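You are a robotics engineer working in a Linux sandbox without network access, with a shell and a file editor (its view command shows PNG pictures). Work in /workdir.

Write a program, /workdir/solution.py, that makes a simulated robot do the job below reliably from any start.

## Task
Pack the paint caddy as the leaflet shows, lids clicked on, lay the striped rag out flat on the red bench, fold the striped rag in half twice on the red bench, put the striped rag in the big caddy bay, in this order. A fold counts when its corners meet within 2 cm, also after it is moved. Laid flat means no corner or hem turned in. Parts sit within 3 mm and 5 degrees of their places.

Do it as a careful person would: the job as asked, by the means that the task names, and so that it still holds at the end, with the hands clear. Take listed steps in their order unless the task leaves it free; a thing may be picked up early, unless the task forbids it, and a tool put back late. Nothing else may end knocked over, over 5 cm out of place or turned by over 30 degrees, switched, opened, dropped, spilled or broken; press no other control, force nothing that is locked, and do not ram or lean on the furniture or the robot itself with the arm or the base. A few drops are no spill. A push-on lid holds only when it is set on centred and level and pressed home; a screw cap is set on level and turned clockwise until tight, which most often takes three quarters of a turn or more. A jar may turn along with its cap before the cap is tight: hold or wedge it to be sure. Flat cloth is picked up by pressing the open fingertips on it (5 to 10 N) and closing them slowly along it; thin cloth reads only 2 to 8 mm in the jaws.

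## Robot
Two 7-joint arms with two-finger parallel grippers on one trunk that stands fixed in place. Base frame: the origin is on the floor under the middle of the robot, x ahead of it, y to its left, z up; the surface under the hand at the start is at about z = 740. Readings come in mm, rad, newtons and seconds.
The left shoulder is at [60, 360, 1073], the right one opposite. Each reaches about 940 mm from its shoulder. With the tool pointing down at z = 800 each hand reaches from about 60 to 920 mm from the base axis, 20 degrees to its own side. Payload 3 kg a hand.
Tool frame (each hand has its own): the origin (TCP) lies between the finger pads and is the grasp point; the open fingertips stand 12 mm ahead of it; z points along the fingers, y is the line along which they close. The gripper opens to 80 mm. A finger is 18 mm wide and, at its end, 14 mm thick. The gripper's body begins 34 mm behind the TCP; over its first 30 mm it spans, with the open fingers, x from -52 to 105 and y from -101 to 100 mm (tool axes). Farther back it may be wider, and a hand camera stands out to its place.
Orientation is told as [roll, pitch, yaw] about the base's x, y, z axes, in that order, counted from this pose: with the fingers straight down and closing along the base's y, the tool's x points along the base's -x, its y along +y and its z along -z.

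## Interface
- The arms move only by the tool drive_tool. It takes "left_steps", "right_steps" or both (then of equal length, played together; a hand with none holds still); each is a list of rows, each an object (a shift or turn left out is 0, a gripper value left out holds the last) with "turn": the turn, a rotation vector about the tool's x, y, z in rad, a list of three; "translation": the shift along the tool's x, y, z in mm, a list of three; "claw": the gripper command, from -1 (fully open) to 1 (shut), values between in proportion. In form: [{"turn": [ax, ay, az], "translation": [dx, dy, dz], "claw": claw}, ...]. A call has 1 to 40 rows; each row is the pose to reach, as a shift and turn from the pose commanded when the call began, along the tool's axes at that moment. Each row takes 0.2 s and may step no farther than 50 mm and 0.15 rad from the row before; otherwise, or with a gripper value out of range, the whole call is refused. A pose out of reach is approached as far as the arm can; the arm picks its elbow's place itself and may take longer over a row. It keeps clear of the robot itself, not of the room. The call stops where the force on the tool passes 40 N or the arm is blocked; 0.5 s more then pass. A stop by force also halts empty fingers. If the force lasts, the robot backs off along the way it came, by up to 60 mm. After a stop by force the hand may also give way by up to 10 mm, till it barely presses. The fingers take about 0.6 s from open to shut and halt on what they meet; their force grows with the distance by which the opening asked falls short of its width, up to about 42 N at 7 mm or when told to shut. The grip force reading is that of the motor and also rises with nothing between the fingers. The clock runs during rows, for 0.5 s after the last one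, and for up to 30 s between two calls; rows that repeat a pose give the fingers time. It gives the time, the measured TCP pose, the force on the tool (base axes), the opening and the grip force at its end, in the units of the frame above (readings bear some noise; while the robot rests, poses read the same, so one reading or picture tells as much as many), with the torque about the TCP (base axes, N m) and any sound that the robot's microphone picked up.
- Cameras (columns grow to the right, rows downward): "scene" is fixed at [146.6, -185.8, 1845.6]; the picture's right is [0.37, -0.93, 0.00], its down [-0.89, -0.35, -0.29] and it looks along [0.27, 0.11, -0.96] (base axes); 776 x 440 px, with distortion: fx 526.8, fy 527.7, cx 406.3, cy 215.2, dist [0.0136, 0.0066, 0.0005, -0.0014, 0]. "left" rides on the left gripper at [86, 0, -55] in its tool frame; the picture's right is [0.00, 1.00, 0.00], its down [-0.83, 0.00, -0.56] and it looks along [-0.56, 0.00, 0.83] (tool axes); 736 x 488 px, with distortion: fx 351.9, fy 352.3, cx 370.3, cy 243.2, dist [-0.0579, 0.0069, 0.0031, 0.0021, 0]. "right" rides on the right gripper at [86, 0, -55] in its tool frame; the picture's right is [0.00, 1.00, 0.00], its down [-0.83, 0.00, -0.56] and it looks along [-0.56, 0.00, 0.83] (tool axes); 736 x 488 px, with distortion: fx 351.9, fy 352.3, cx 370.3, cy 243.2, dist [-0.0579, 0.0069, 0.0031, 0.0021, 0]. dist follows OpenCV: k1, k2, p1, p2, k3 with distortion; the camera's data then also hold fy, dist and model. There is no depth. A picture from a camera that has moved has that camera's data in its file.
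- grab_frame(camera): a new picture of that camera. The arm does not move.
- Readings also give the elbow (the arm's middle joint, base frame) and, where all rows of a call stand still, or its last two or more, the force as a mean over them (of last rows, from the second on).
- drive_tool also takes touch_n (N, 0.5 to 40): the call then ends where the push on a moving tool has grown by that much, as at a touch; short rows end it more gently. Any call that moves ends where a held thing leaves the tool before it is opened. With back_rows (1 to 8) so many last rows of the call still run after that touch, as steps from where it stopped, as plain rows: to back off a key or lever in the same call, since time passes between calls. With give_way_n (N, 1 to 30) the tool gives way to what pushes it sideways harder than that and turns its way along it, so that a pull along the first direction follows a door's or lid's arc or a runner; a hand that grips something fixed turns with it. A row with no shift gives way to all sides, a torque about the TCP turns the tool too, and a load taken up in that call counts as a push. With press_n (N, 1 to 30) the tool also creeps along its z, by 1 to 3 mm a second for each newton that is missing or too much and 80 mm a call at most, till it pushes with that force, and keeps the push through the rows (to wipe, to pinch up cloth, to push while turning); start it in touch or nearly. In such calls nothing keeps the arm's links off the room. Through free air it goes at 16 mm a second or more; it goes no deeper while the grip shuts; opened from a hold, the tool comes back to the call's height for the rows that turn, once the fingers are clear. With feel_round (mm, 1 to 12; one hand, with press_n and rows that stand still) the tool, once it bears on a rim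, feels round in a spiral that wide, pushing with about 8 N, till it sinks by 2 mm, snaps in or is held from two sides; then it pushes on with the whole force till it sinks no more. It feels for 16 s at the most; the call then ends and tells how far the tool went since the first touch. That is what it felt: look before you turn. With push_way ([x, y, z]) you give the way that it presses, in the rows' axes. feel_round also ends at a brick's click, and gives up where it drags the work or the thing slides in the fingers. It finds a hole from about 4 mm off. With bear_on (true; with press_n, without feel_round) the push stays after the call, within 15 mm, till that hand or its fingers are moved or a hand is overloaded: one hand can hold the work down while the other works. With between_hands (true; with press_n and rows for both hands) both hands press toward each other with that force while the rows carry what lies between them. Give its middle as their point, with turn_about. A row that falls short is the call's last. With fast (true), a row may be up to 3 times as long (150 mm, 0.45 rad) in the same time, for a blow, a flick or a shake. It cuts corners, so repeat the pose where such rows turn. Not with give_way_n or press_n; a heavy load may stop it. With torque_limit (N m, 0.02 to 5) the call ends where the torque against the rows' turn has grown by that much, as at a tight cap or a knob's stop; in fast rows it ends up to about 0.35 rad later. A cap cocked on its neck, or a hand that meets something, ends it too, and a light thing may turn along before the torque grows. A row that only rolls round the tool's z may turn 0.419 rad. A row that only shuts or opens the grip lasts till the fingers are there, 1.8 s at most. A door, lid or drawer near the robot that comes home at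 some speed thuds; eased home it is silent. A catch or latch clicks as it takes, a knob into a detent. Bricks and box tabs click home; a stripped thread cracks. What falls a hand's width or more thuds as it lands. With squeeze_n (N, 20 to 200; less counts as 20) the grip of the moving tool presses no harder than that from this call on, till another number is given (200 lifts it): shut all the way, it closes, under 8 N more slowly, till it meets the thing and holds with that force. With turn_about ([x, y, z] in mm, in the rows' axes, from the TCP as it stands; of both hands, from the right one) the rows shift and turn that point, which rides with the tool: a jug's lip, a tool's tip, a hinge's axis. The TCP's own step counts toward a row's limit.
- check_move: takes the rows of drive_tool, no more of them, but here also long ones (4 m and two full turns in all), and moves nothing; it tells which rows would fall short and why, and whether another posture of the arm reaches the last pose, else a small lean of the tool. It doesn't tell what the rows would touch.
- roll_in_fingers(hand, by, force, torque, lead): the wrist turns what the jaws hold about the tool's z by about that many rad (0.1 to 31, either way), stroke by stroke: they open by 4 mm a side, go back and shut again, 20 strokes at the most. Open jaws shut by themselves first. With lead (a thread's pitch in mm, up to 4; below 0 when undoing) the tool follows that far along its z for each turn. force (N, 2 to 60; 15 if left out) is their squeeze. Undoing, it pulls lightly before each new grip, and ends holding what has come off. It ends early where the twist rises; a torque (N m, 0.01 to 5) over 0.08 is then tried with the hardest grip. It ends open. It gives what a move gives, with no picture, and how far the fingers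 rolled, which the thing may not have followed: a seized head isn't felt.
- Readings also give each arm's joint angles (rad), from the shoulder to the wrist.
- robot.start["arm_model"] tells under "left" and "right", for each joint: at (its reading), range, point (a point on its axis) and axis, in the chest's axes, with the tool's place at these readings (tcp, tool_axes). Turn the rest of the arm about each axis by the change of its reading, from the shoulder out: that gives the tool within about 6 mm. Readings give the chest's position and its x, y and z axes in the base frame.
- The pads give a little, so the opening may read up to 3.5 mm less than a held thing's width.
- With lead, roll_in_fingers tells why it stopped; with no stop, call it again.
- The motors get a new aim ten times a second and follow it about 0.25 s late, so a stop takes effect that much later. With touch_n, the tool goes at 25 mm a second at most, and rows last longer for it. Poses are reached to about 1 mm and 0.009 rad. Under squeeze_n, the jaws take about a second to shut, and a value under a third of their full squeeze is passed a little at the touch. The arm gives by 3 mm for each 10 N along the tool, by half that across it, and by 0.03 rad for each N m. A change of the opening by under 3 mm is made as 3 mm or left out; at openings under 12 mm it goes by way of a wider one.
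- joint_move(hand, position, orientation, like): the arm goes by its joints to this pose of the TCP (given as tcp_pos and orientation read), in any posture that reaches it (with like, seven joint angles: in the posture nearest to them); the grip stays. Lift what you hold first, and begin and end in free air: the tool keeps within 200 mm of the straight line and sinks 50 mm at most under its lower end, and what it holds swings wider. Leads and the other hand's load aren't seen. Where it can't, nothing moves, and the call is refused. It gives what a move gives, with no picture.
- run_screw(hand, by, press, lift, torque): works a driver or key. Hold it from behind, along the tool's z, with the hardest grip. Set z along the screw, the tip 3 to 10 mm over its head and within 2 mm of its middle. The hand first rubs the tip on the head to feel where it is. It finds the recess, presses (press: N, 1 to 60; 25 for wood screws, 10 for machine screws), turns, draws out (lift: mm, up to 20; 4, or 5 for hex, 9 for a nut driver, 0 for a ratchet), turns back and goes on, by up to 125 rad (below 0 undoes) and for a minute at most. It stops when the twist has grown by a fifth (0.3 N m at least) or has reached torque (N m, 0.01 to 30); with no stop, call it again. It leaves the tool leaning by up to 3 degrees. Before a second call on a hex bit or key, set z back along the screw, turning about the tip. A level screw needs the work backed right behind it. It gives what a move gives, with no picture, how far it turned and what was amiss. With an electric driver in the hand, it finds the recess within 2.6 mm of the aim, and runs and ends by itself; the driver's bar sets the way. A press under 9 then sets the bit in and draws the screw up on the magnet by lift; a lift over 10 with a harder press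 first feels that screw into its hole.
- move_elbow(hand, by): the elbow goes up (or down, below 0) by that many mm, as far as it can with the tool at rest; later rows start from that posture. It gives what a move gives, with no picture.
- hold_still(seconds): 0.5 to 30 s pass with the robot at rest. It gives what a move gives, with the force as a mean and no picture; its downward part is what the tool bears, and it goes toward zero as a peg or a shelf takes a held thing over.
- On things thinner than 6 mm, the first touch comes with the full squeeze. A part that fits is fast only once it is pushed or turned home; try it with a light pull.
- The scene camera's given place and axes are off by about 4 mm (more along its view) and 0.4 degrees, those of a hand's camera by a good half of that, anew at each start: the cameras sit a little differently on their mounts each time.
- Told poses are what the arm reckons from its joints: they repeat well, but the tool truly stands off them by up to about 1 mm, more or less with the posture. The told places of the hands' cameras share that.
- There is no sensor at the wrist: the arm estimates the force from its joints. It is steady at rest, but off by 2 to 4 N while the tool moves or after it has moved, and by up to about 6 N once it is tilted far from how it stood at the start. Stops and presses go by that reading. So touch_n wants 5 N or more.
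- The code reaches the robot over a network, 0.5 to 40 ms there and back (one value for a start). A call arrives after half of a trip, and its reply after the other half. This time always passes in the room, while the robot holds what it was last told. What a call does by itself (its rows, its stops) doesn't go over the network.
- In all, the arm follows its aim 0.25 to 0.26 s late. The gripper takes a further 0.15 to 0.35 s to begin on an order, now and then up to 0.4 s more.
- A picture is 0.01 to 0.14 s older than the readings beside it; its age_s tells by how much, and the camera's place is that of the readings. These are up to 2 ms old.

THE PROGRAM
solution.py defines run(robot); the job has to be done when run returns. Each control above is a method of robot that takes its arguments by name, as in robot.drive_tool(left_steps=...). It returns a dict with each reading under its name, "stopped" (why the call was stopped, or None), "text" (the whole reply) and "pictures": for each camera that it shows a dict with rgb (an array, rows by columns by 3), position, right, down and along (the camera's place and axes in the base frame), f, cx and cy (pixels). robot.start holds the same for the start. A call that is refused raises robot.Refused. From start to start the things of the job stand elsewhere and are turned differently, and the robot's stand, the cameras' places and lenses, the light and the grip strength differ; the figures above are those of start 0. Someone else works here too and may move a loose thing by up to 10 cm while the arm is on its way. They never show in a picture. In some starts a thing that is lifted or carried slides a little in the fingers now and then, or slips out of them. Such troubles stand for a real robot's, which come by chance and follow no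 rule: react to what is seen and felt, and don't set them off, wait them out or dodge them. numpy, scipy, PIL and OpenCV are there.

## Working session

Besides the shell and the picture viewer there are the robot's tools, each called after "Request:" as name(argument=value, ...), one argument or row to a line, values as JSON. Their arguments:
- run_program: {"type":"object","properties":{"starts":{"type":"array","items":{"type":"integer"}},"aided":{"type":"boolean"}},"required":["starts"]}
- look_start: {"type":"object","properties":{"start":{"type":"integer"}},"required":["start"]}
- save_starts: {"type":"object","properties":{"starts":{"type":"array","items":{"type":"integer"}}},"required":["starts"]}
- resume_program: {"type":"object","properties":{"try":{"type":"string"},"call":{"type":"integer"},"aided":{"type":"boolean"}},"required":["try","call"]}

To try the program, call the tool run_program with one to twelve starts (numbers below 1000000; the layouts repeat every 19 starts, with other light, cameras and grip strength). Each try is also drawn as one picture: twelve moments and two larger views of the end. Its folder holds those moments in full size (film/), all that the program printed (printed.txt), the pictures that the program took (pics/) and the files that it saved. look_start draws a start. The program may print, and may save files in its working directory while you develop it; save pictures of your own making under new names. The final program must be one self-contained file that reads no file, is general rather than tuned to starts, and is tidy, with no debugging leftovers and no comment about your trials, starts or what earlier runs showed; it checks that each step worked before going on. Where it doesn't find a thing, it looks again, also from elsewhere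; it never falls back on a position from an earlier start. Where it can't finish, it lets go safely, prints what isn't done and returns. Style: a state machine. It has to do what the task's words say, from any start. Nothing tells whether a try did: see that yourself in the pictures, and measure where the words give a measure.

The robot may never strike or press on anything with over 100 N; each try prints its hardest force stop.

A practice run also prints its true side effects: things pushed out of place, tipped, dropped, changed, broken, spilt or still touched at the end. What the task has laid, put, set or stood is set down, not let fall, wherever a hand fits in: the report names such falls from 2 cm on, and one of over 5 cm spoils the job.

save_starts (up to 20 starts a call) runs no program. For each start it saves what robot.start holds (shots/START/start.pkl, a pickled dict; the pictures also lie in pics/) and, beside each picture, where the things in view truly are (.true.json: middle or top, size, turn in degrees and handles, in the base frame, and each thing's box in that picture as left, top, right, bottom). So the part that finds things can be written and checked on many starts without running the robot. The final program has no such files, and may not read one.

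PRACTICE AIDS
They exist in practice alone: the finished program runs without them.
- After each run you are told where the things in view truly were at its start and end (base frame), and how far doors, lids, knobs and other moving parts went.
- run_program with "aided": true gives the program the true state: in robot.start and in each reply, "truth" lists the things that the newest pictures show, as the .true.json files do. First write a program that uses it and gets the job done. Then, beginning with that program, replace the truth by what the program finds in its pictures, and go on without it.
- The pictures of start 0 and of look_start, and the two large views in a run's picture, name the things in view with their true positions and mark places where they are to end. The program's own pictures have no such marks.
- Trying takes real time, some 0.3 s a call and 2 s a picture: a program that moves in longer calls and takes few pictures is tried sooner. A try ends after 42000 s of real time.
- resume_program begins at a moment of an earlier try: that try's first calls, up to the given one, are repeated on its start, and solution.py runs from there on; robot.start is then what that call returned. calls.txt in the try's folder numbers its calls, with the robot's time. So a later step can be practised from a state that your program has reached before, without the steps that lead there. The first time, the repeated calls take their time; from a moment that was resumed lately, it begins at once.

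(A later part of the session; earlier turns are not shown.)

```bash
cd /workdir; cat parts/50_rag.py
```

```text
# ---------------------------------------------------------------- handling the rag
# Work with both hands is planned in a frame that has the left hand on its +y side. A lane is such a frame on
# free bench; a path lists (distance still to go along its x, height of the hands, roll of the hands).

PINCH_Z, CLEAR_Z = BENCH_Z + 19, BENCH_Z + 290
PINCH_FORCE, HEM_OPENING = 8.0, 40.0
TRAIL_PATH = [(550, 1255, 0), (490, 1230, 0), (90, 830, 0), (0, 800, 0)]
SPAN_PATH = [(300, 1020, 0), (280, 990, 0), (80, 800, 0), (0, 765, 0)]
# The cloth keeps a sharp bend, so the hands let a hem go while they still hold it up, rolled in line with it.
HEM_Z, HEM_ROLL = BENCH_Z + 56, 0.6
HEM_EXIT = (-26, HEM_Z + 60, HEM_ROLL)
# Into the bay: (y in the caddy's frame, height, roll of the hand).
STOW_PATH = [(289, 762, 0.0), (239, 790, -0.25), (184, 815, -0.45), (114, 815, -0.45), (60, 790, -0.25),
             (12, 774, -0.3)]
SPREAD_PATH = [(330, BENCH_Z + 305, 0), (285, BENCH_Z + 275, 0), (90, HEM_Z + 20, 0.3), (10, HEM_Z, HEM_ROLL)]
# By the number of folds made: the least and the most that the outline's sides may measure along x and y.
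NEAT_SIZES = np.array([[(416, 278), (446, 306)], [(283, 206), (309, 228)], [(138, 205), (166, 232)]])
# For either fold: the fingers' distance from the sides, the hands' tilts to try, and the aim's offset.
FOLD_INSETS, FOLD_TILTS, FOLD_OFFSETS = (32.0, 25.0), ((0.02, 0.04), (0.045, 0.06, 0.08)), ((3.0, -5.0), (-3.0, 0.0))
FOLD_OPENING, FOLD_HOLD = 46.0, 36.0
STOW_GRIP, STOW_OPENING = 8.0, 44.0


def pair(gap, lean=0.0):
    """Both hands back to back on a frame's y axis, closing along its x."""
    return {hand: (np.array([0, SIDE[hand] * gap / 2, 0]), attitude(-SIDE[hand] * math.pi / 2, -lean)) for hand in HANDS}


def alone(hand, roll=0.0):
    """One hand at a frame's origin, closing along its y."""
    return {hand: (np.zeros(3), attitude(0.0, 0.0, roll))}


def shifted(poses, frame, shift):
    """Poses of hands, given in a frame and shifted in it, in the base frame."""
    return {hand: (placed(frame, place + shift), turned(UP * frame[2]) @ axes) for hand, (place, axes) in poses.items()}


def leeway(place):
    """How far a hand may lean to gain reach; the higher it is, the farther."""
    return np.interp(place[2] - BENCH_Z, (28, 38, 55, 190, 310, 400), (0.0, 0.2, 0.3, 0.45, 0.55, 0.95))


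def eased(hand, place, axes):
    """Above the bench, a hand leans away from its shoulder, or toward it, if it needs to for its reach."""
    hinge = unit(np.cross(place - SHOULDER[hand], UP))
    for _ in range(round(leeway(place) / 0.025)):
        span = stretch(hand, place, axes)
        axes = turned(0.025 * np.sign(span - np.clip(span, WRIST_NEAR + 10, WRIST_FAR - 10)) * hinge) @ axes
    return place, axes


def tilted(poses, inward, angle):
    """Poses at an edge of the cloth, rolled so that the outer finger, which has none under it, nears the bench."""
    return {hand: (place, turned(angle * np.cross(at(inward, 0), UP)) @ axes) for hand, (place, axes) in poses.items()}


def widened(grips, gain):
    return {hand: (place + (0, SIDE[hand] * gain / 2, 0), axes) for hand, (place, axes) in grips.items()}


def along(grips, lane, way, path):
    """The stations of hands that follow a path on a lane, this way along its x."""
    return [shifted({hand: (place, turned([0, way * roll, 0]) @ axes) for hand, (place, axes) in grips.items()},
                    lane, (-way * togo, 0, z)) for togo, z, roll in path]


def fold_path(half):
    """Over a crease and down at a slant, so that the flap hangs straight; only the last bit draws it taut."""
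    slant = [(togo, BENCH_Z + togo - 10, roll) for togo, roll in ((half, 0), (0.62 * half, 0), (56, 0.3))]
    return [(1.5 * half, BENCH_Z + 0.8 * half, 0), *slant, (21, BENCH_Z + 38, 0.5)]


class Folder:
    """The states that lay the rag out flat, fold it twice and put it in the big bay."""

    def __init__(self, site):
        self.site, self.arms = site, site.arms
        self.spot = self.outline = self.corners = self.yaw = None
        self.tips, self.strokes = [], []
        self.way, self.held_at, self.smoothed = 1.0, np.zeros(2), False
        self.hangs = self.short_hangs = self.misses = self.spreads = self.slides = self.folds = self.done = 0

    # -- looking

    def blanked(self, hand, view):
        """A hand's picture without the caddy, the leaflet and the other arm."""
        self.site.hide_caddy(view)
        self.site.hide_leaflet(view)
        place, axes = self.arms.pose(OTHER[hand])
        hull = place + HAND_HULL @ axes.T
        view.hide(hull)
        view.hide(np.vstack([hull[-4:], hull[-4:] - hull[-4:].mean(axis=0) + self.arms.reading[OTHER[hand] + "_elbow"]]))
        return view

    def see(self, hand, spot, distance):
        """The rag's outline near a spot; where part of it is out of sight, the hand looks again from elsewhere."""
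        views = []
        for yaw in (0.0, 0.6, -0.6):
            target = at(spot + 0.2 * distance * heading(yaw), BENCH_Z)
            views.append(self.blanked(hand, self.site.look_at(hand, target, distance, attitude(yaw, 0.5))))
            self.outline = rag_on_bench(self.site, views)
            spot = self.spot = self.outline.middle
            if self.site.busy or not self.outline.cut.any():
                break
        return self.outline

    # -- planning and moving

    def can_pinch(self, poses):
        points = self.site.obstacles()
        return all(in_reach(hand, place, axes, 4) and clearance(place, axes, 46, points) > 2
                   for hand, (place, axes) in poses.items())

    def pinch_pose(self, hand, spot, yaw, leans=(0.0, 0.15, -0.15, 0.3, -0.3, -0.45)):
        """A hand and its pose for a pinch at a spot, with the first of these leans that will do; else nothing."""
        choices = ({hand: (at(spot, PINCH_Z), attitude(yaw, -lean))} for lean in leans)
        return next(filter(self.can_pinch, choices), {})

    def fold_poses(self, frame, length):
        """Poses for both hands near the ends of an edge that lies on a frame's y axis and faces its x, or None."""
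        poses = {}
        for hand in HANDS:
            spot = placed(frame, (FOLD_OPENING / 2 - FOLD_HOLD, SIDE[hand] * (length / 2 - FOLD_INSETS[self.folds])))
            leans = (0.27, 0.35) if hand == "right" else (0.2, 0.3) if self.folds else (0.2, 0.1, 0.0)
            poses.update(self.pinch_pose(hand, spot, frame[2] - SIDE[hand] * math.pi / 2, leans))
        return poses if len(poses) == 2 else None

    def lane(self, footprint, stations, later, yaws, spots=None):
        """A frame in which a footprint lies on free bench and the hands can take their stations, or None.

        Room for the stations of later work, the first of the yaws and a place in line with the bay are preferred.
        """
        site = self.site
        spots = Grid(site.bench, 640, 10.0).xy.reshape(-1, 2) if spots is None else spots
        spots = np.pad(spots[site.room(spots) > 0], ((0, 0), (0, 1)))
        best, least = None, np.inf
        for yaw in yaws:
            turn = np.array([0, 0, yaw])
            covered = spots[:, None, :2] + placed(turn, footprint)
            margins = [site.room(covered).min(axis=1) - 2]
            for hand, (place, axes) in [pose for poses in stations + later for pose in shifted(poses, turn, 0).items()]:
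                span = stretch(hand, spots + place, axes)
                room = site.above_furniture(spots[:, None] + place + HAND_HULL @ axes.T).min(axis=1)
                reach = np.minimum(WRIST_FAR - 4 - span, span - WRIST_NEAR - 15) + 145 * leeway(place)
                margins.append(np.minimum(reach, room - 2))
            cost = np.exp(-np.maximum(margins + 2 * margins[:1], -200) / 20).sum(axis=0) + 0.6 * abs(yaw - yaws[0])
            cost += abs(within(site.caddy, covered.mean(axis=1))[:, 0]) / 500 + 3 * (np.min(margins, axis=0) < 0)
            cost[np.min(margins[:1 + sum(map(len, stations))], axis=0) < 0] = np.inf
            if cost.min(initial=np.inf) < least:
                best, least = np.array([*spots[cost.argmin(), :2], yaw]), cost.min()
        return best

    def follow(self, stations, **options):
        return self.arms.travel({hand: [eased(hand, *poses[hand]) for poses in stations]
                                 for hand in stations[0]}, **options)

    def closing_in(self, frame, gap, lean):
        """Stations high over a frame that take the hands from side by side to close together on its y axis."""
        return [shifted(pair(gap + share * (320 - gap), lean), subframe(frame, 0, 0, -share * frame[2]), (0, 0, CLEAR_Z))
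                for share in (1.0, 0.75, 0.5, 0.25, 0.0)]

    def approach(self, poses, opening):
        routes = {hand: self.site.way(hand, place + 90 * UP, axes) for hand, (place, axes) in poses.items()}
        self.arms.travel(routes, opening=opening)

    def close_in(self, frame, gap, lean, opening):
        stations = self.closing_in(frame, gap, lean)
        self.arms.travel({hand: self.site.way(hand, *pose) for hand, pose in stations[0].items()}, opening=opening)
        self.follow(stations[1:])

    def pinch(self, poses, opening, anchor=(0, 0), check=True):
        """Press the open fingertips on the cloth and close them; a finger on the anchor's side stays where it is."""
        arms = self.arms
        self.follow([shifted(poses, np.zeros(3), 22 * UP)], opening=opening)
        self.follow([poses], touch_n=10)
        arms.jaws(list(poses), [opening] * 3, press_n=PINCH_FORCE)
        gaps = [opening] * 3 + [*np.linspace(opening, 13, int(opening / 6)), 0, 0, 0, 0]
        lagging = [opening, *gaps[:-4], 6, 6, 6]
        self.site.busy += list(poses)
        arms.play({hand: [(arms.aim[hand][0] + at(anchor, 0) * (opening - lag) / 2, axes, gap)
                          for gap, lag in zip(gaps if any(anchor) else gaps[:-2], lagging)]
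                   for hand, (_, axes) in poses.items()}, press_n=PINCH_FORCE)
        if check:
            self.check_hold()

    def holds(self, hand):
        return 0.7 < self.arms.width(hand) < 25

    def check_hold(self):
        for hand in self.site.busy:
            if not self.holds(hand):
                raise Setback(f"the rag is not in the {hand} hand")

    def grips(self, frame):
        """The poses of the hands that hold the rag, in a frame and without their height."""
        return {hand: (at(within(frame, place), 0), turned(-UP * frame[2]) @ axes)
                for hand, (place, axes) in self.arms.aim.items() if hand in self.site.busy}

    def drape(self, frame, ways, path, size, yaws, rise, later=lambda way: [], span=None):
        """Lift the rag off a frame, turn with it to a free lane, and lay it down along that; gives the lane.

        The lane also suits the stations of later work. With a span, the hands draw the held edge taut first.
        """
        arms, hands = self.arms, self.site.busy
        grips = self.grips(frame)
        slack = span - norm(grips["left"][0] - grips["right"][0]) if span else 0.0
        for way in ways:
            footprint = border(size[0] / 2, size[1] / 2, 9) + (way * (20 - size[0] / 2), 0)
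            stations = along(widened(grips, slack), np.zeros(3), way, path + ([HEM_EXIT] if span else []))
            lane = self.lane(footprint, stations, later(way), yaws)
            if lane is not None:
                break
        else:
            raise Setback("there is no room for the rag on the bench")
        self.spot, self.held_at = placed(lane, footprint.mean(axis=0)), lane[:2]
        start = along(grips, lane, way, path)[0]
        before, after = (angles(hands[0], *poses[hands[0]])[0][0] for poses in (arms.aim, start))
        change = subframe(lane, -way * path[0][0], 0) - frame
        change[2] = after - before + wrap(change[2] - after + before)
        self.follow([shifted(grips, frame + share * change, (0, 0, rise + share * (path[0][1] - rise)))
                     for share in np.arange(6) / 6] + [start], speed=180)
        self.check_hold()
        if span:
            grips = widened(grips, self.pull_taut(slack))
        self.follow(along(grips, lane, way, path[1:]), speed=140)
        self.check_hold()
        return lane

    def pull_taut(self, slack):
        """Draw the hands apart till the edge between them is straight; tells by how much."""
        arms = self.arms
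        before = arms.aim["left"][0] - arms.aim["right"][0]

        def spread(by, **options):
            return self.follow([{hand: (place + SIDE[hand] * unit(before) * by / 2, axes)
                                 for hand, (place, axes) in arms.aim.items()}], **options)

        spread(-8)
        if not spread(max(slack, 0) + 42, speed=10, touch_n=5):
            raise Setback("the rag's edge does not come taut")
        spread(-6)
        return max(norm(arms.aim["left"][0] - arms.aim["right"][0]) - norm(before), 0.0)

    def let_go(self, opening=40, exits=((0, 0, 90),), keep=()):
        arms, hands = self.arms, [hand for hand in self.site.busy if hand not in keep]
        self.site.busy = list(keep)
        arms.jaws(hands, [opening])
        self.follow([{hand: (arms.aim[hand][0] + step, arms.aim[hand][1]) for hand in hands} for step in exits], speed=90)

    def set_aside(self):
        """Put the rag down on free bench from the one hand that holds it."""
        place = self.arms.aim[self.site.busy[0]][0]
        height = max(place[2], BENCH_Z + 240)
        path = [(60, height, 0), (0, BENCH_Z + 45, 0)]
        self.drape(at(place, 0), [-1], path, (260, 400), (0.0, -0.5, 0.5), height)
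        self.let_go(JAW)

    # -- seeing how far the work has come

    def read_rag(self):
        """See how the rag lies, and go on from there."""
        site = self.site
        site.clutter = np.zeros((0, 3))
        if self.spot is None:
            if self.hangs and self.part_in_bay() is not None:
                return State.CHECK_BAY
            views = [self.blanked(hand, view) for hand, view in zip(HANDS, site.overview(self.hangs + 1))]
            self.spot = rag_on_bench(site, views).middle
        self.see("left", self.spot, (470, 340, 290)[self.folds])
        site.retreat()
        neat, hems = self.is_neat(), self.outline.hems(self.held_at)
        share = self.outline.area / (RAG_LONG * RAG_SHORT)
        self.strokes = self.outline.wanting(*hems[0]) if hems and share > 0.85 and not self.smoothed else []
        if self.strokes:
            return State.SMOOTH_RAG
        if neat:
            self.done = self.folds + 1
            return (State.FOLD_ONCE, State.FOLD_TWICE, State.STOW_RAG)[self.folds]
        return self.begin_anew(hems)

    def begin_anew(self, hems):
        """Spread the rag by a long edge if one lies open; else hang it, if it is folded by a loose corner."""
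        self.tips = sorted(self.outline.tips(), key=lambda tip: norm(tip - self.corners[3]))[:1] if self.folds else []
        self.done = self.folds = 0
        return State.SPREAD_RAG if self.spreads < 4 and self.take_edge(hems) else State.HANG_RAG
< truncated lines 289-323 >
...ses, 44)
                self.pinch(tilted(poses, inward, 0.02), 44, 0.4 * inward)
                return True
        return False

    def tip_grip(self, tips, depth):
        """A hand and its pose for pinching the rag this far from one of its tips, and the way that tip points."""
        for hand in HANDS:
            for tip in tips:
                outward = bearing(-self.outline.inward(tip))
                place = at(tip - depth * heading(outward), PINCH_Z)
                for lean, spin in itertools.product((0.0, -0.15, 0.15, -0.3, 0.3), (-1, -3, 1, 3, -2, 2)):
                    poses = {hand: (place, attitude(outward + spin * math.pi / 4, lean))}
                    if self.can_pinch(poses):
                        return hand, poses, outward
        raise Setback("the rag is out of reach")

    def hang_rag(self):
        """Lift the rag and trail it onto the bench: what hangs lowest, and lies last, is a corner.

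        A tip is taken with a narrow pinch, and with a wide one after a miss. Where layers cling together,
        so that the rag hangs short, a narrow pinch well inside takes the top one alone.
        """
        site, arms = self.site, self.arms
        self.hangs, self.spreads = self.hangs + 1, 0
        depth, opening = (85, 40) if self.short_hangs % 3 == 2 else (55, 60) if self.misses % 2 else (19, 40)
        hand, poses, outward = self.tip_grip([*self.tips, *np.roll(self.outline.tips(), -(self.hangs // 3), axis=0)], depth)
        place, axes = poses[hand]
        site.go(hand, place + 100 * UP, axes, opening=opening)
        self.misses += 1
        self.pinch(poses, opening)
        self.misses = 0
        if hand == "right":
            self.set_aside()
            return State.READ_RAG
        facing = np.clip(wrap(bearing(axes[:, 1]) - outward + 0.8) - 0.8, -2.6, 0.9)
        frame = at(place, bearing(axes[:, 1]) - facing)
        tail = {h: (np.array([-450, 0, PINCH_Z]), attitude(-math.pi / 2 * (h == "left"))) for h in HANDS}
        lane = self.drape(frame, [1], TRAIL_PATH, (500, 200), np.radians([90, 75, 105, 60, 120]), BENCH_Z + 170,
                          lambda way: [tail])
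        outline = self.see("right", placed(lane, (-370, 0)), 380)
        self.tips = outline.points[[within(lane, outline.points)[:, 0].argmin()]]
        if norm(self.tips[0] - lane[:2]) > 375:
            self.short_hangs = 0
            return State.SPAN_RAG
        self.short_hangs += 1
        arms.move(hand, at(arms.aim[hand][0], BENCH_Z + 40))
        self.let_go(JAW)
        return State.HANG_RAG

    def span_rag(self):
        """Hold the rag by two opposite corners and lay it down: the other two then point away from the hands."""
        arms, outline, tip = self.arms, self.outline, self.tips[0]
        axis = unit(arms.aim["left"][0][:2] - tip)
        stripes = outline.stripes(tip + 50 * axis, 70)
        way = math.copysign(1, wrap(bearing(stripes) - bearing(axis), math.pi))
        inward = outline.inward(tip)
        poses = self.pinch_pose("right", tip + 20 * inward, bearing(inward) + way * 0.7)
        if not poses:
            arms.move("left", at(arms.aim["left"][0], BENCH_Z + 40))
            self.let_go(JAW)
            return State.HANG_RAG
        self.approach(poses, 40)
        self.pinch(poses, 40)
        frame = between(arms.aim["right"][0], arms.aim["left"][0])
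        ends = [shifted(pair(410), np.array([-way * 110, -side * 75, side * way * 0.58]), UP * PINCH_Z) for side in (1, -1)]
        self.drape(frame, [way], SPAN_PATH, (250, 540), np.radians([0, 12, -12, 24, -24, -36]), BENCH_Z + 200,
                   lambda _: ends)
        self.let_go(60)
        return State.READ_RAG

    def spread_rag(self):
        """Held by the two corners of a long edge, the rag hangs open and can be laid out."""
        def folding(way):
            middle = np.array([way * (20 - RAG_SHORT / 2), 0, 0])
            return (along(pair(240, 0.1), middle - UP * math.pi / 2, -1, [(200, PINCH_Z, 0)])
                    + along(pair(175, 0.27), middle, -1, [(-160, HEM_Z, HEM_ROLL)]))

        frame = between(self.arms.aim["right"][0], self.arms.aim["left"][0])
        lane = self.drape(frame, [self.way, -self.way], SPREAD_PATH, (RAG_SHORT + 10, RAG_LONG + 90),
                          np.radians([0, 6, -6, 14, -14, 22, 30]), BENCH_Z + 220, folding, RAG_LONG - 34)
        self.let_hem_go(unit(lane[:2] - self.spot))
        self.smoothed = False
        return State.READ_RAG

    def let_hem_go(self, way):
        """Open the fingers and draw them from under the hem in this direction, so that it sinks."""
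        poses = {hand: self.arms.aim[hand] for hand in self.site.busy}
        self.site.busy = []
        self.arms.jaws(list(poses), [HEM_OPENING])
        self.follow([shifted(poses, np.zeros(3), at(onward * way, rise)) for onward, rise in ((30, 8), (36, 60))], speed=70)

    def smooth_rag(self):
        """Stroke outward over each corner or hem that stands up or is turned over, and press it down."""
        arms, self.smoothed = self.arms, True
        for spot, outward in self.strokes:
            choices = (self.pinch_pose(hand, spot - 8 * outward, yaw) for hand in HANDS for yaw in (0.0, -0.8, 0.8))
            for hand, (place, axes) in next(filter(None, choices), {}).items():
                start = place - at(75 * outward, 0)
                self.site.go(hand, start + 45 * UP, axes, opening=0)
                arms.travel({hand: [(start + UP, axes), (place + UP, axes), (place - 3 * UP, axes)]}, speed=90)
                arms.jaws([hand], [0] * 2, press_n=5)
                arms.move(hand, place + 45 * UP)
        return State.READ_RAG

    # -- folding it and putting it away

    def find_again(self, frame, guess, reach):
        """Where the hands' cameras now show the end of the rag that lay on a frame's y axis."""
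        views, pattern = [self.site.look(hand) for hand in HANDS], self.outline.pattern(frame, 60)
        for reach, step, cell in ((reach, 2.0, 3.0), (5, 0.4, 1.0)):
            guess, score = match_pattern(views, pattern, BENCH_Z + 3, guess, reach,
                                         guess[2] + np.radians(step * np.arange(-4, 5)), cell)
        if score < 0.35:
            raise Setback("the rag is not where it had been seen")
        return guess

    def halving_lane(self, target, grips):
        """How far the rag is best drawn along in the first fold, for the sake of both folds; gives its trailing end."""
        middle = np.array([RAG_LONG / 4, 0, math.pi / 2])
        lane = self.lane(placed(middle, border(RAG_SHORT / 2, RAG_LONG / 4, 9)),
                         along(grips, np.zeros(3), -1, [(5, BENCH_Z + 40, 0.5)]),
                         along(pair(165, 0.27), middle, -1, [(130, PINCH_Z, 0), (-150, HEM_Z, HEM_ROLL)]),
                         target[2:], placed(target, patch(0, 280, 0, 0, 29, 1)))
        return target if lane is None else lane

    def left_behind(self, source):
        """Whether a layer still lies where the loose corners of the lifted edge were."""
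        spots = placed(at(self.corners[2], source[2]), [[at(xy, BENCH_Z + 2) for xy in patch(-18, -8, -70, -15, 4, 10)]])
        return (tint(self.site.look("left").colours_at(spots), 1) < 0.55 * tint(BENCH_COLOUR, 1)).mean() > 0.3

    def take_layers(self, poses, source):
        """Pinch an edge and raise it a little; where a layer slips under the fingers, try again with more tilt."""
        inward = -heading(source[2])
        for tilt in FOLD_TILTS[self.folds]:
            self.pinch(tilted(poses, inward, tilt), FOLD_OPENING, inward, check=False)
            grips, low = self.grips(subframe(source, 3 - FOLD_HOLD, 0)), dict(self.arms.aim)
            self.follow([shifted(low, np.zeros(3), at(20 * inward, 40))], speed=90)
            if all(map(self.holds, HANDS)) and not (self.folds and self.left_behind(source)):
                return grips
            self.follow([shifted(low, np.zeros(3), 5 * UP)], speed=90)
            self.site.busy = []
        raise Setback("the rag's edge is not in both hands")

    def fold_over(self):
        """Take an end of the rag by its corners and lay it on the opposite end."""
        corners, folds = self.corners, self.folds
        source, target = between(corners[1], corners[2]), between(corners[0], corners[3])
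        poses = self.fold_poses(source, norm(corners[2] - corners[1]))
        if poses is None:
            return self.begin_anew(self.outline.hems(self.held_at))
        gap, half = norm(poses["left"][0] - poses["right"][0]), norm((source - target)[:2]) / 2
        self.close_in(source, gap, 0.25, FOLD_OPENING)
        grips, path = self.take_layers(poses, source), fold_path(half)
        lane = target if folds else self.halving_lane(target, grips)
        self.follow(along(grips, target, -1, path[:1]) + along(grips, lane, -1, path[:3]), speed=120)
        self.check_hold()
        lane = self.find_again(target, lane, 45)
        self.follow(along(grips, subframe(lane, *FOLD_OFFSETS[folds]), -1, path[3:]), speed=90)
        self.check_hold()
        self.let_hem_go(-heading(lane[2]))
        self.folds, self.yaw = folds + 1, lane[2] if folds else handy(lane[2] + math.pi / 2)
        room = self.site.beside_caddy(placed(lane, patch(half, half, -RAG_SHORT / 2, RAG_SHORT / 2, 1, 5))).min()
        onward = 0.0 if folds else max(102 - room, 0.0)
        self.stroke_hem(lane, grips, FOLD_INSETS[folds], onward)
        self.spot = placed(lane, (half / 2 - onward, 0))
        self.follow(self.closing_in(subframe(lane, 130, 0), gap, 0.25)[::-1])
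        self.site.retreat()
        return State.READ_RAG

    def stroke_hem(self, lane, grips, inset, onward):
        """Stroke outward over both corners of a hem that has just been laid down, press them, and draw them on."""
        arms, height, outer = self.arms, PINCH_Z + 3 + 3 * self.folds, widened(grips, 2 * (inset - 16))
        self.follow(along(widened(outer, -30), lane, -1, [(70, height + 55, 0), (70, height, 0)])
                    + along(outer, lane, -1, [(12, height, 0), (12, height - 6, 0)]), speed=70, opening=0)
        arms.jaws(HANDS, [0] * 3, press_n=5)
        if onward:
            self.follow([shifted(arms.aim, np.zeros(3), at(-onward * heading(lane[2]), 0))], speed=60, press_n=5)
        self.follow([shifted(arms.aim, np.zeros(3), 75 * UP)], speed=120)

    def slide(self, hand, ground, start, goal):
        """Press the spread fingertips on the folded rag and slide it from one frame to another."""
        arms = self.arms
        place, axes = shifted(alone(hand), start, UP * (ground + 23))[hand]
        self.site.go(hand, place + 40 * UP, axes, opening=JAW)
        arms.move(hand, place, touch_n=10)
        arms.jaws([hand], [JAW] * 3, press_n=6)
        low = arms.aim[hand][0][2]
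        self.follow([shifted(alone(hand), start + share * (goal - start), UP * low) for share in (0.5, 1.0)],
                    speed=60, spin=0.5, press_n=6)
        arms.move(hand, arms.aim[hand][0] + 70 * UP, speed=90)

    def turn_rag(self):
        """Slide the folded rag round till its crease faces the big bay."""
        goal = subframe(self.site.caddy, 0, STOW_PATH[0][0] + 90, -math.pi / 2)
        self.slide("left", BENCH_Z, subframe(between(*self.corners[1:3]), -RAG_SHORT / 4 - 3, 0), goal)
        self.spot, self.yaw = goal[:2], goal[2]
        return State.READ_RAG

    def stow_rag(self):
        """Draw the folded rag by its crease over the caddy's side, so that its layers never hang free."""
        site, arms = self.site, self.arms
        frame = subframe(between(self.corners[1], self.corners[2]), 0, 0, math.pi / 2)
        if abs(wrap(frame[2] - site.caddy[2])) > 0.15 or abs(within(site.caddy, frame[:2])[0]) > 25:
            return State.TURN_RAG
        site.find_caddy_from_above()
        poses = shifted(alone("right"), frame, (0, STOW_GRIP, PINCH_Z + 3))
        self.approach(poses, STOW_OPENING)
        self.pinch(poses, STOW_OPENING, heading(frame[2] + math.pi / 2))
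        place, axes = arms.aim["right"]
        start = within(site.caddy, place)[1]
        self.follow([{"right": (at(place, STOW_PATH[0][1]), axes)}]
                    + [shifted(alone("right", roll), site.caddy, (0, y, z)) for y, z, roll in STOW_PATH if y < start - 20],
                    speed=70)
        self.check_hold()
        onward = at(heading(site.caddy[2] - math.pi / 2), 0)
        arms.move("right", arms.aim["right"][0] + 4 * onward - 9 * UP, touch_n=8)
        self.slides = 0
        self.let_go(20, [3 * onward + 15 * UP, 10 * onward + 50 * UP])
        return State.CHECK_BAY

    def centre_rag(self):
        """Slide the folded rag off the bay's walls."""
        caddy, corners = self.site.caddy, self.corners
        start = between(corners[1:3].mean(axis=0), corners[[0, 3]].mean(axis=0))
        self.slides += 1
        self.slide("right", CADDY_FLOOR, subframe(start, 0, 8), subframe(caddy, BAY_MIDDLE[0], BAY_MIDDLE[1] + 8))
        return State.CHECK_BAY

    def check_bay(self):
        """The rag has to lie within the bay, folded as it was; else it is taken out to be done again."""
        site = self.site
        middle, self.yaw = self.part_in_bay(), site.caddy[2] - math.pi / 2
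        if middle is None:
            raise Setback("the rag is not in the big bay")
        if self.folds == 2:
            neat = self.is_neat()
            room = (BAY_HALF - abs(within(site.caddy, self.outline.points) - BAY_MIDDLE)).min()
            if -30 < room < 4 and self.slides < 2:
                return State.CENTRE_RAG
            if neat and room > -6:
                self.done = 4
                return State.DONE
        self.done = self.folds = 0
        spot = BAY_MIDDLE + np.clip(within(site.caddy, middle) - BAY_MIDDLE, (-90, 0), (90, 40))
        poses = shifted(alone("right"), site.caddy, at(spot, CADDY_FLOOR + 22))
        self.approach(poses, 60)
        self.pinch(poses, 60)
        self.arms.move("right", self.arms.aim["right"][0] + 300 * UP, speed=120)
        self.set_aside()
        return State.READ_RAG

    def recover(self):
        """After a setback: put the rag down if it is still held, rise clear and look for it anew."""
        site, arms = self.site, self.arms
        keep = [hand for hand in site.busy if self.holds(hand) and arms.place(hand)[2] > BENCH_Z + 70][:1]
        free, site.busy = [hand for hand in site.busy if hand not in keep], keep
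        if free:
            arms.jaws(free, [HEM_OPENING])
        site.retreat()
        for hand in keep:
            try:
                site.go(OTHER[hand], *PARKING[OTHER[hand]])
                self.set_aside()
            except Setback:
                arms.move(hand, at(arms.aim[hand][0], BENCH_Z + 45), touch_n=6)
                self.let_go()
            site.retreat()
        self.spot = None
        return State.READ_RAG
```

```bash
cd /workdir; sed -n 285,326p parts/50_rag.py; cat parts/45_cloth.py parts/90_main.py
```

```text
        """Spread the rag by a long edge if one lies open; else hang it, if it is folded by a loose corner."""
        self.tips = sorted(self.outline.tips(), key=lambda tip: norm(tip - self.corners[3]))[:1] if self.folds else []
        self.done = self.folds = 0
        return State.SPREAD_RAG if self.spreads < 4 and self.take_edge(hems) else State.HANG_RAG

    def is_neat(self):
        """Whether the outline is the oblong that the folds made so far should give."""
        self.corners = self.outline.corners(self.yaw if self.folds else None)
        sides, (least, most) = side_lengths(self.corners), NEAT_SIZES[self.folds]
        return ((least < sides.min(axis=1)).all() and (sides.max(axis=1) < most).all()
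                and self.outline.gaps(self.corners).max() < 17 and self.outline.area > 0.97 * sides.mean(axis=1).prod())

    def part_in_bay(self):
        """Look into the big bay; gives the middle of what lies in it of the rag, if anything does."""
        site = self.site
        view = site.find_caddy_from_above()
        try:
            self.outline = rag_in_bay(site, view)
        except Setback:
            return None
        cells = self.outline.grid.xy
        inside = self.outline.mask & (abs(within(site.caddy, cells) - BAY_MIDDLE) < BAY_HALF).all(axis=-1)
        depth = ndimage.distance_transform_edt(inside) * self.outline.grid.cell
        return cells[depth > 0.9 * depth.max()].mean(axis=0) if depth.max() > 20 else None

    # -- laying it flat

    def take_edge(self, hems):
        """Pinch both ends of the first of these long edges that is in reach; false if none is.

        What is turned under keeps its bend, and opens only when the rag is laid on its other face.
        """
        for right, left, way in hems[:2]:
            yaw, poses = between(right, left)[2], {}
            for hand, tip in (("left", left), ("right", right)):
                poses.update(self.pinch_pose(hand, tip + 20 * self.outline.inward(tip), yaw - SIDE[hand] * math.pi / 2))
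            if len(poses) == 2:
                self.way, self.spreads, inward = -way, self.spreads + 1, -way * heading(yaw)
                self.approach(poses, 44)
                self.pinch(tilted(poses, inward, 0.02), 44, 0.4 * inward)
                return True
        return False


# ---------------------------------------------------------------- seeing the rag

RAG_LONG, RAG_SHORT, STRIPE_PITCH = 429.0, 292.0, 47.2
QUADRANTS = np.array([(-1, -1), (1, -1), (1, 1), (-1, 1)])


def tint(colours, channel):
    """How far red outweighs another channel."""
    return (colours[..., 0] - colours[..., channel]) / (colours[..., 0] + colours[..., channel] + 1e-3)


def handy(yaw):
    """Of a frame's yaw and its opposite, the one at which the hands can work on its y axis without crossing."""
    return wrap(yaw + math.pi / 4, math.pi) - math.pi / 4


class Outline:
    """The rag's shape from above: of the cells that look like cloth, the patch with the most stripes."""

    def __init__(self, grid, cloth, blue, shown):
        blobs, count = ndimage.label(ndimage.binary_opening(cloth & shown, np.ones((2, 2))))
        striped = ndimage.sum_labels(blue & (blobs > 0), blobs, np.arange(count + 1)) * grid.cell ** 2
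        if striped.max() < 150:
            raise Setback("the rag is not to be seen")
        self.grid = grid
        self.mask = ndimage.binary_fill_holes(blobs == striped.argmax())
        self.blue = blue & self.mask
        contours = cv2.findContours(self.mask.astype(np.uint8), cv2.RETR_EXTERNAL, cv2.CHAIN_APPROX_NONE)[0]
        cells = tuple(max(contours, key=len)[:, 0, ::-1].T)
        self.points = grid.xy[cells]
        self.cut = ndimage.binary_dilation(~shown, iterations=3)[cells]
        self.middle = grid.xy[self.mask].mean(axis=0)
        self.area = self.mask.sum() * grid.cell ** 2
        slope_x, slope_y = np.gradient(cv2.GaussianBlur(self.blue.astype(np.float32), (0, 0), 1.5))
        self.grain = (slope_x + 1j * slope_y) ** 2

    def corners(self, yaw=None):
        """Where its four straightened sides meet, in the order of QUADRANTS for a frame at about this yaw.

        Without a yaw, the frame's x runs along the longer sides.
        """
        middle, size, degrees = cv2.minAreaRect(self.points.astype(np.float32))
        turn = math.radians(degrees) + (math.pi / 2 if size[0] < size[1] else 0.0)
        turn = handy(turn) if yaw is None else yaw + wrap(turn - yaw, math.pi / 2)
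        lines = []
        for angle in turn + np.arange(-2, 2) * math.pi / 2:
            out, along = within(np.array([*middle, angle]), self.points).T
            side = (out > out.max() - 30) & (abs(along) < 0.85 * along.max())
            slope, offset = least_squares(lambda line: line[0] * along[side] + line[1] - out[side] if side.any() else 0,
                                          (0.0, out.max() - 3), loss="soft_l1").x
            normal = heading(angle) - np.clip(slope, -0.3, 0.3) * heading(angle + math.pi / 2)
            lines.append([*normal, normal @ middle + offset + self.grid.cell / 2])
        meeting = np.stack([lines, np.roll(lines, -1, axis=0)], axis=1)
        return np.linalg.solve(meeting[..., :2], meeting[..., 2:])[..., 0]

    def gaps(self, spots):
        """How far the outline stays from each of these spots."""
        return np.linalg.norm(self.points - spots[:, None], axis=2).min(axis=1)

    def near(self, spot, reach):
        return np.linalg.norm(self.grid.xy - spot, axis=2) < reach

    def inward(self, tip):
        return unit(self.grid.xy[self.mask & self.near(tip, 45)].mean(axis=0) - tip)

    def tips(self):
        """Where the outline comes to a point, those most like a corner first."""
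        disc = cv2.getStructuringElement(cv2.MORPH_ELLIPSE, (int(22 / self.grid.cell) * 2 + 1,) * 2).astype(np.float32)
        filled = self.grid.read(cv2.filter2D(self.mask.astype(np.float32), -1, disc / disc.sum()), self.points)
        pointed = (filled == ndimage.minimum_filter1d(filled, 31, mode="wrap")) & (filled < 0.47)
        pointed &= ~ndimage.maximum_filter1d(self.cut, 9, mode="wrap")
        merit = np.linalg.norm(self.points - self.middle, axis=1) / 1500 - filled
        return self.points[pointed][np.argsort(-merit[pointed])]

    def stripes(self, spot, reach):
        """The direction of the stripes near a spot; they run along the rag's long sides."""
        return heading(np.angle(self.grain[self.near(spot, reach)].sum()) / 2 + math.pi / 2)

    def hems(self, suspect):
        """The long edges that lie open from tip to tip, the cleanest first, and one at a suspect place later.

        Each is given as its right tip, its left tip, and the way it faces along the x of the frame between them.
        A long edge runs with the stripes beside it; with no hem turned in, it also keeps their spacing.
        """
        found, slopes = [], np.arange(-0.2, 0.201, 0.005)
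        cells, grain, blue = self.grid.xy[self.mask], self.grain[self.mask], self.blue[self.mask]
        for right, left in itertools.combinations(sorted(self.tips(), key=lambda tip: tip @ (0.35, 1)), 2):
            frame, length = between(right, left), norm(left - right)
            way = -math.copysign(1, within(frame, self.middle)[0])
            out, along = (within(frame, cells) * (way, 1)).T
            close, beside = (-65 < out) & (out < 0), blue & (-105 < out) & (out < -12)
            if not -95 < length - RAG_LONG < 25 or (close & blue).sum() * self.grid.cell ** 2 < 500 or not beside.any():
                continue
            parallel = (grain[close].sum() * np.exp(-2j * frame[2])).real / abs(grain[close]).sum()
            waves = np.exp(2j * math.pi * (out[beside] + 3 - slopes[:, None] * along[beside]) / STRIPE_PITCH).mean(axis=1)
            best = abs(waves).argmax()
            astray = max(abs(np.angle(waves[best])) * STRIPE_PITCH / math.pi, abs(slopes[best]) * length)
            cost = astray + abs(length - RAG_LONG) / 4 + 8 * (norm(frame[:2] - suspect) < 80)
            if parallel > 0.75:
                found.append((cost - 40 * abs(waves[best]) - 200 * parallel, right, left, way))
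        return [hem[1:] for hem in sorted(found, key=lambda hem: hem[0])]

    def wanting(self, right, left, way):
        """Bare spots that a flat rag with this long edge would reach, each with the way that leads outward there."""
        frame = between(right, left)
        along = within(frame, self.points)[:, 1]
        frame = subframe(frame, -way * (RAG_SHORT / 2 - 2), (along.max() + along.min()) / 2)
        rim = np.array([spot for spot in patch(-1, 1, -1, 1, 4, 6) if abs(spot).max() == 1])
        spots = placed(frame, rim * (RAG_SHORT / 2 - 3, RAG_LONG - np.ptp(along) / 2))
        bare = (self.gaps(spots) > 9) & ~self.grid.read(self.mask, spots)
        return [(spot, heading(frame[2] + bearing(np.trunc(side)))) for spot, side in zip(spots[bare], rim[bare])]

    def pattern(self, frame, reach):
        """A pattern, in this frame, by which to find again the part of the outline near the frame's y axis."""
        local = within(frame, self.grid.xy)
        depth = ndimage.distance_transform_edt(self.mask) + ndimage.distance_transform_edt(~self.mask)
        band = (depth * self.grid.cell < 9) & (abs(local[..., 0]) < reach)
        return [(local[band & self.mask][::7], NOT_BARE, 1.0), (local[band & ~self.mask][::7], votes(BARE), 1.0)]


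def side_lengths(corners):
    """Lengths of the two sides along x, and of the two along y."""
    return np.linalg.norm(np.roll(corners, -1, axis=0) - corners, axis=1).reshape(2, 2).T


def between(right, left):
    """The frame midway between two spots whose y axis runs from the first to the second."""
    return np.array([*(right + left)[:2] / 2, wrap(bearing(left - right) - math.pi / 2)])


def subframe(frame, x, y, yaw=0.0):
    return np.array([*placed(frame, (x, y)), frame[2] + yaw])


def rag_on_bench(site, views):
    grid = Grid(site.bench, 640, 2.0)
    cells = grid.level(BENCH_Z + 3)
    seen = np.array([view.classes_at(cells) for view in views])
    redness = np.array([tint(view.colours_at(cells), 1) for view in views])
    shown = (seen != HIDDEN) & site.on_bench(cells, 8)
    if not np.isin(seen[shown], BARE).any():
        raise Setback("the bench is not to be seen")
    bare = shown & (redness > 0.58 * np.median(redness[shown & np.isin(seen, BARE)]))
    return Outline(grid, ~bare.any(axis=0), (seen == BLUE).any(axis=0), shown.any(axis=0))


def rag_in_bay(site, view):
    grid = Grid(placed(site.caddy, BAY_MIDDLE), 260, 1.5)
    cells = grid.level(CADDY_FLOOR + 5)
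    seen, warmth = view.classes_at(cells), tint(view.colours_at(cells), 2)
    rim = placed(site.caddy, [[at(BAY_MIDDLE + xy, CADDY_TOP) for xy in border(*(BAY_HALF + 3), 20)]])
    shown = (seen != HIDDEN) & (within(site.caddy, grid.xy)[..., 1] > BAY_MIDDLE[1] - BAY_HALF[1] - 10)
    return Outline(grid, warmth < 0.72 * np.median(tint(view.colours_at(rim), 2)), seen == BLUE, shown)


# ---------------------------------------------------------------- the job

RAG_STEPS = ("laid out flat", "folded once", "folded twice", "in the big bay")
MOST_SETBACKS, MOST_STEPS = 24, 160


def run_states(robot, steps, state):
    """Go from state to state till one is reached that is not among these steps."""
    setbacks = 0
    for _ in range(MOST_STEPS):
        if state not in steps:
            return state
        try:
            state = steps[state]()
        except (Setback, robot.Refused) as trouble:
            print(f"Setback in {state.name}: {trouble}")
            setbacks += 1
            state = State.RECOVER if setbacks < MOST_SETBACKS else State.GIVE_UP
    return State.GIVE_UP


def give_up(robot, packer, folder):
    """Put down what is held, take the hands away and tell what is left undone."""
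    for step in (packer.let_go, folder.recover):
        try:
            step()
        except (Setback, robot.Refused) as trouble:
            print(f"Setback while letting go: {trouble}")
    undone = [f"the {title(name)} is not in its place" for name in PARTS if name not in packer.site.packed]
    undone += [f"the rag is not {step}" for step in RAG_STEPS[folder.done:]]
    print("Not done: " + "; ".join(undone) + ".")


def run(robot):
    site = Workplace(robot)
    packer, folder = Packer(site), Folder(site)
    packing = {State.SURVEY: packer.survey, State.CHOOSE: packer.choose, State.SEARCH: packer.search,
               State.NUDGE: packer.nudge, State.PICK: packer.pick, State.SET_DOWN: packer.set_down,
               State.SEAT_POT: packer.seat_pot, State.FIT_LID: packer.fit_lid, State.LAY_BRUSH: packer.lay_brush,
               State.TRIM_BRUSH: packer.trim_brush, State.CHECK_CADDY: packer.check_caddy,
               State.RECOVER: packer.recover}
    folding = {State.READ_RAG: folder.read_rag, State.HANG_RAG: folder.hang_rag, State.SPAN_RAG: folder.span_rag,
               State.SPREAD_RAG: folder.spread_rag, State.SMOOTH_RAG: folder.smooth_rag,
               State.FOLD_ONCE: folder.fold_over, State.FOLD_TWICE: folder.fold_over, State.TURN_RAG: folder.turn_rag,
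               State.STOW_RAG: folder.stow_rag, State.CENTRE_RAG: folder.centre_rag, State.CHECK_BAY: folder.check_bay,
               State.RECOVER: folder.recover}
    state = run_states(robot, packing, State.SURVEY)
    state = run_states(robot, folding, state)
    if state is State.DONE:
        print("Done: the caddy is packed, and the rag lies folded in its big bay.")
    else:
        give_up(robot, packer, folder)
```

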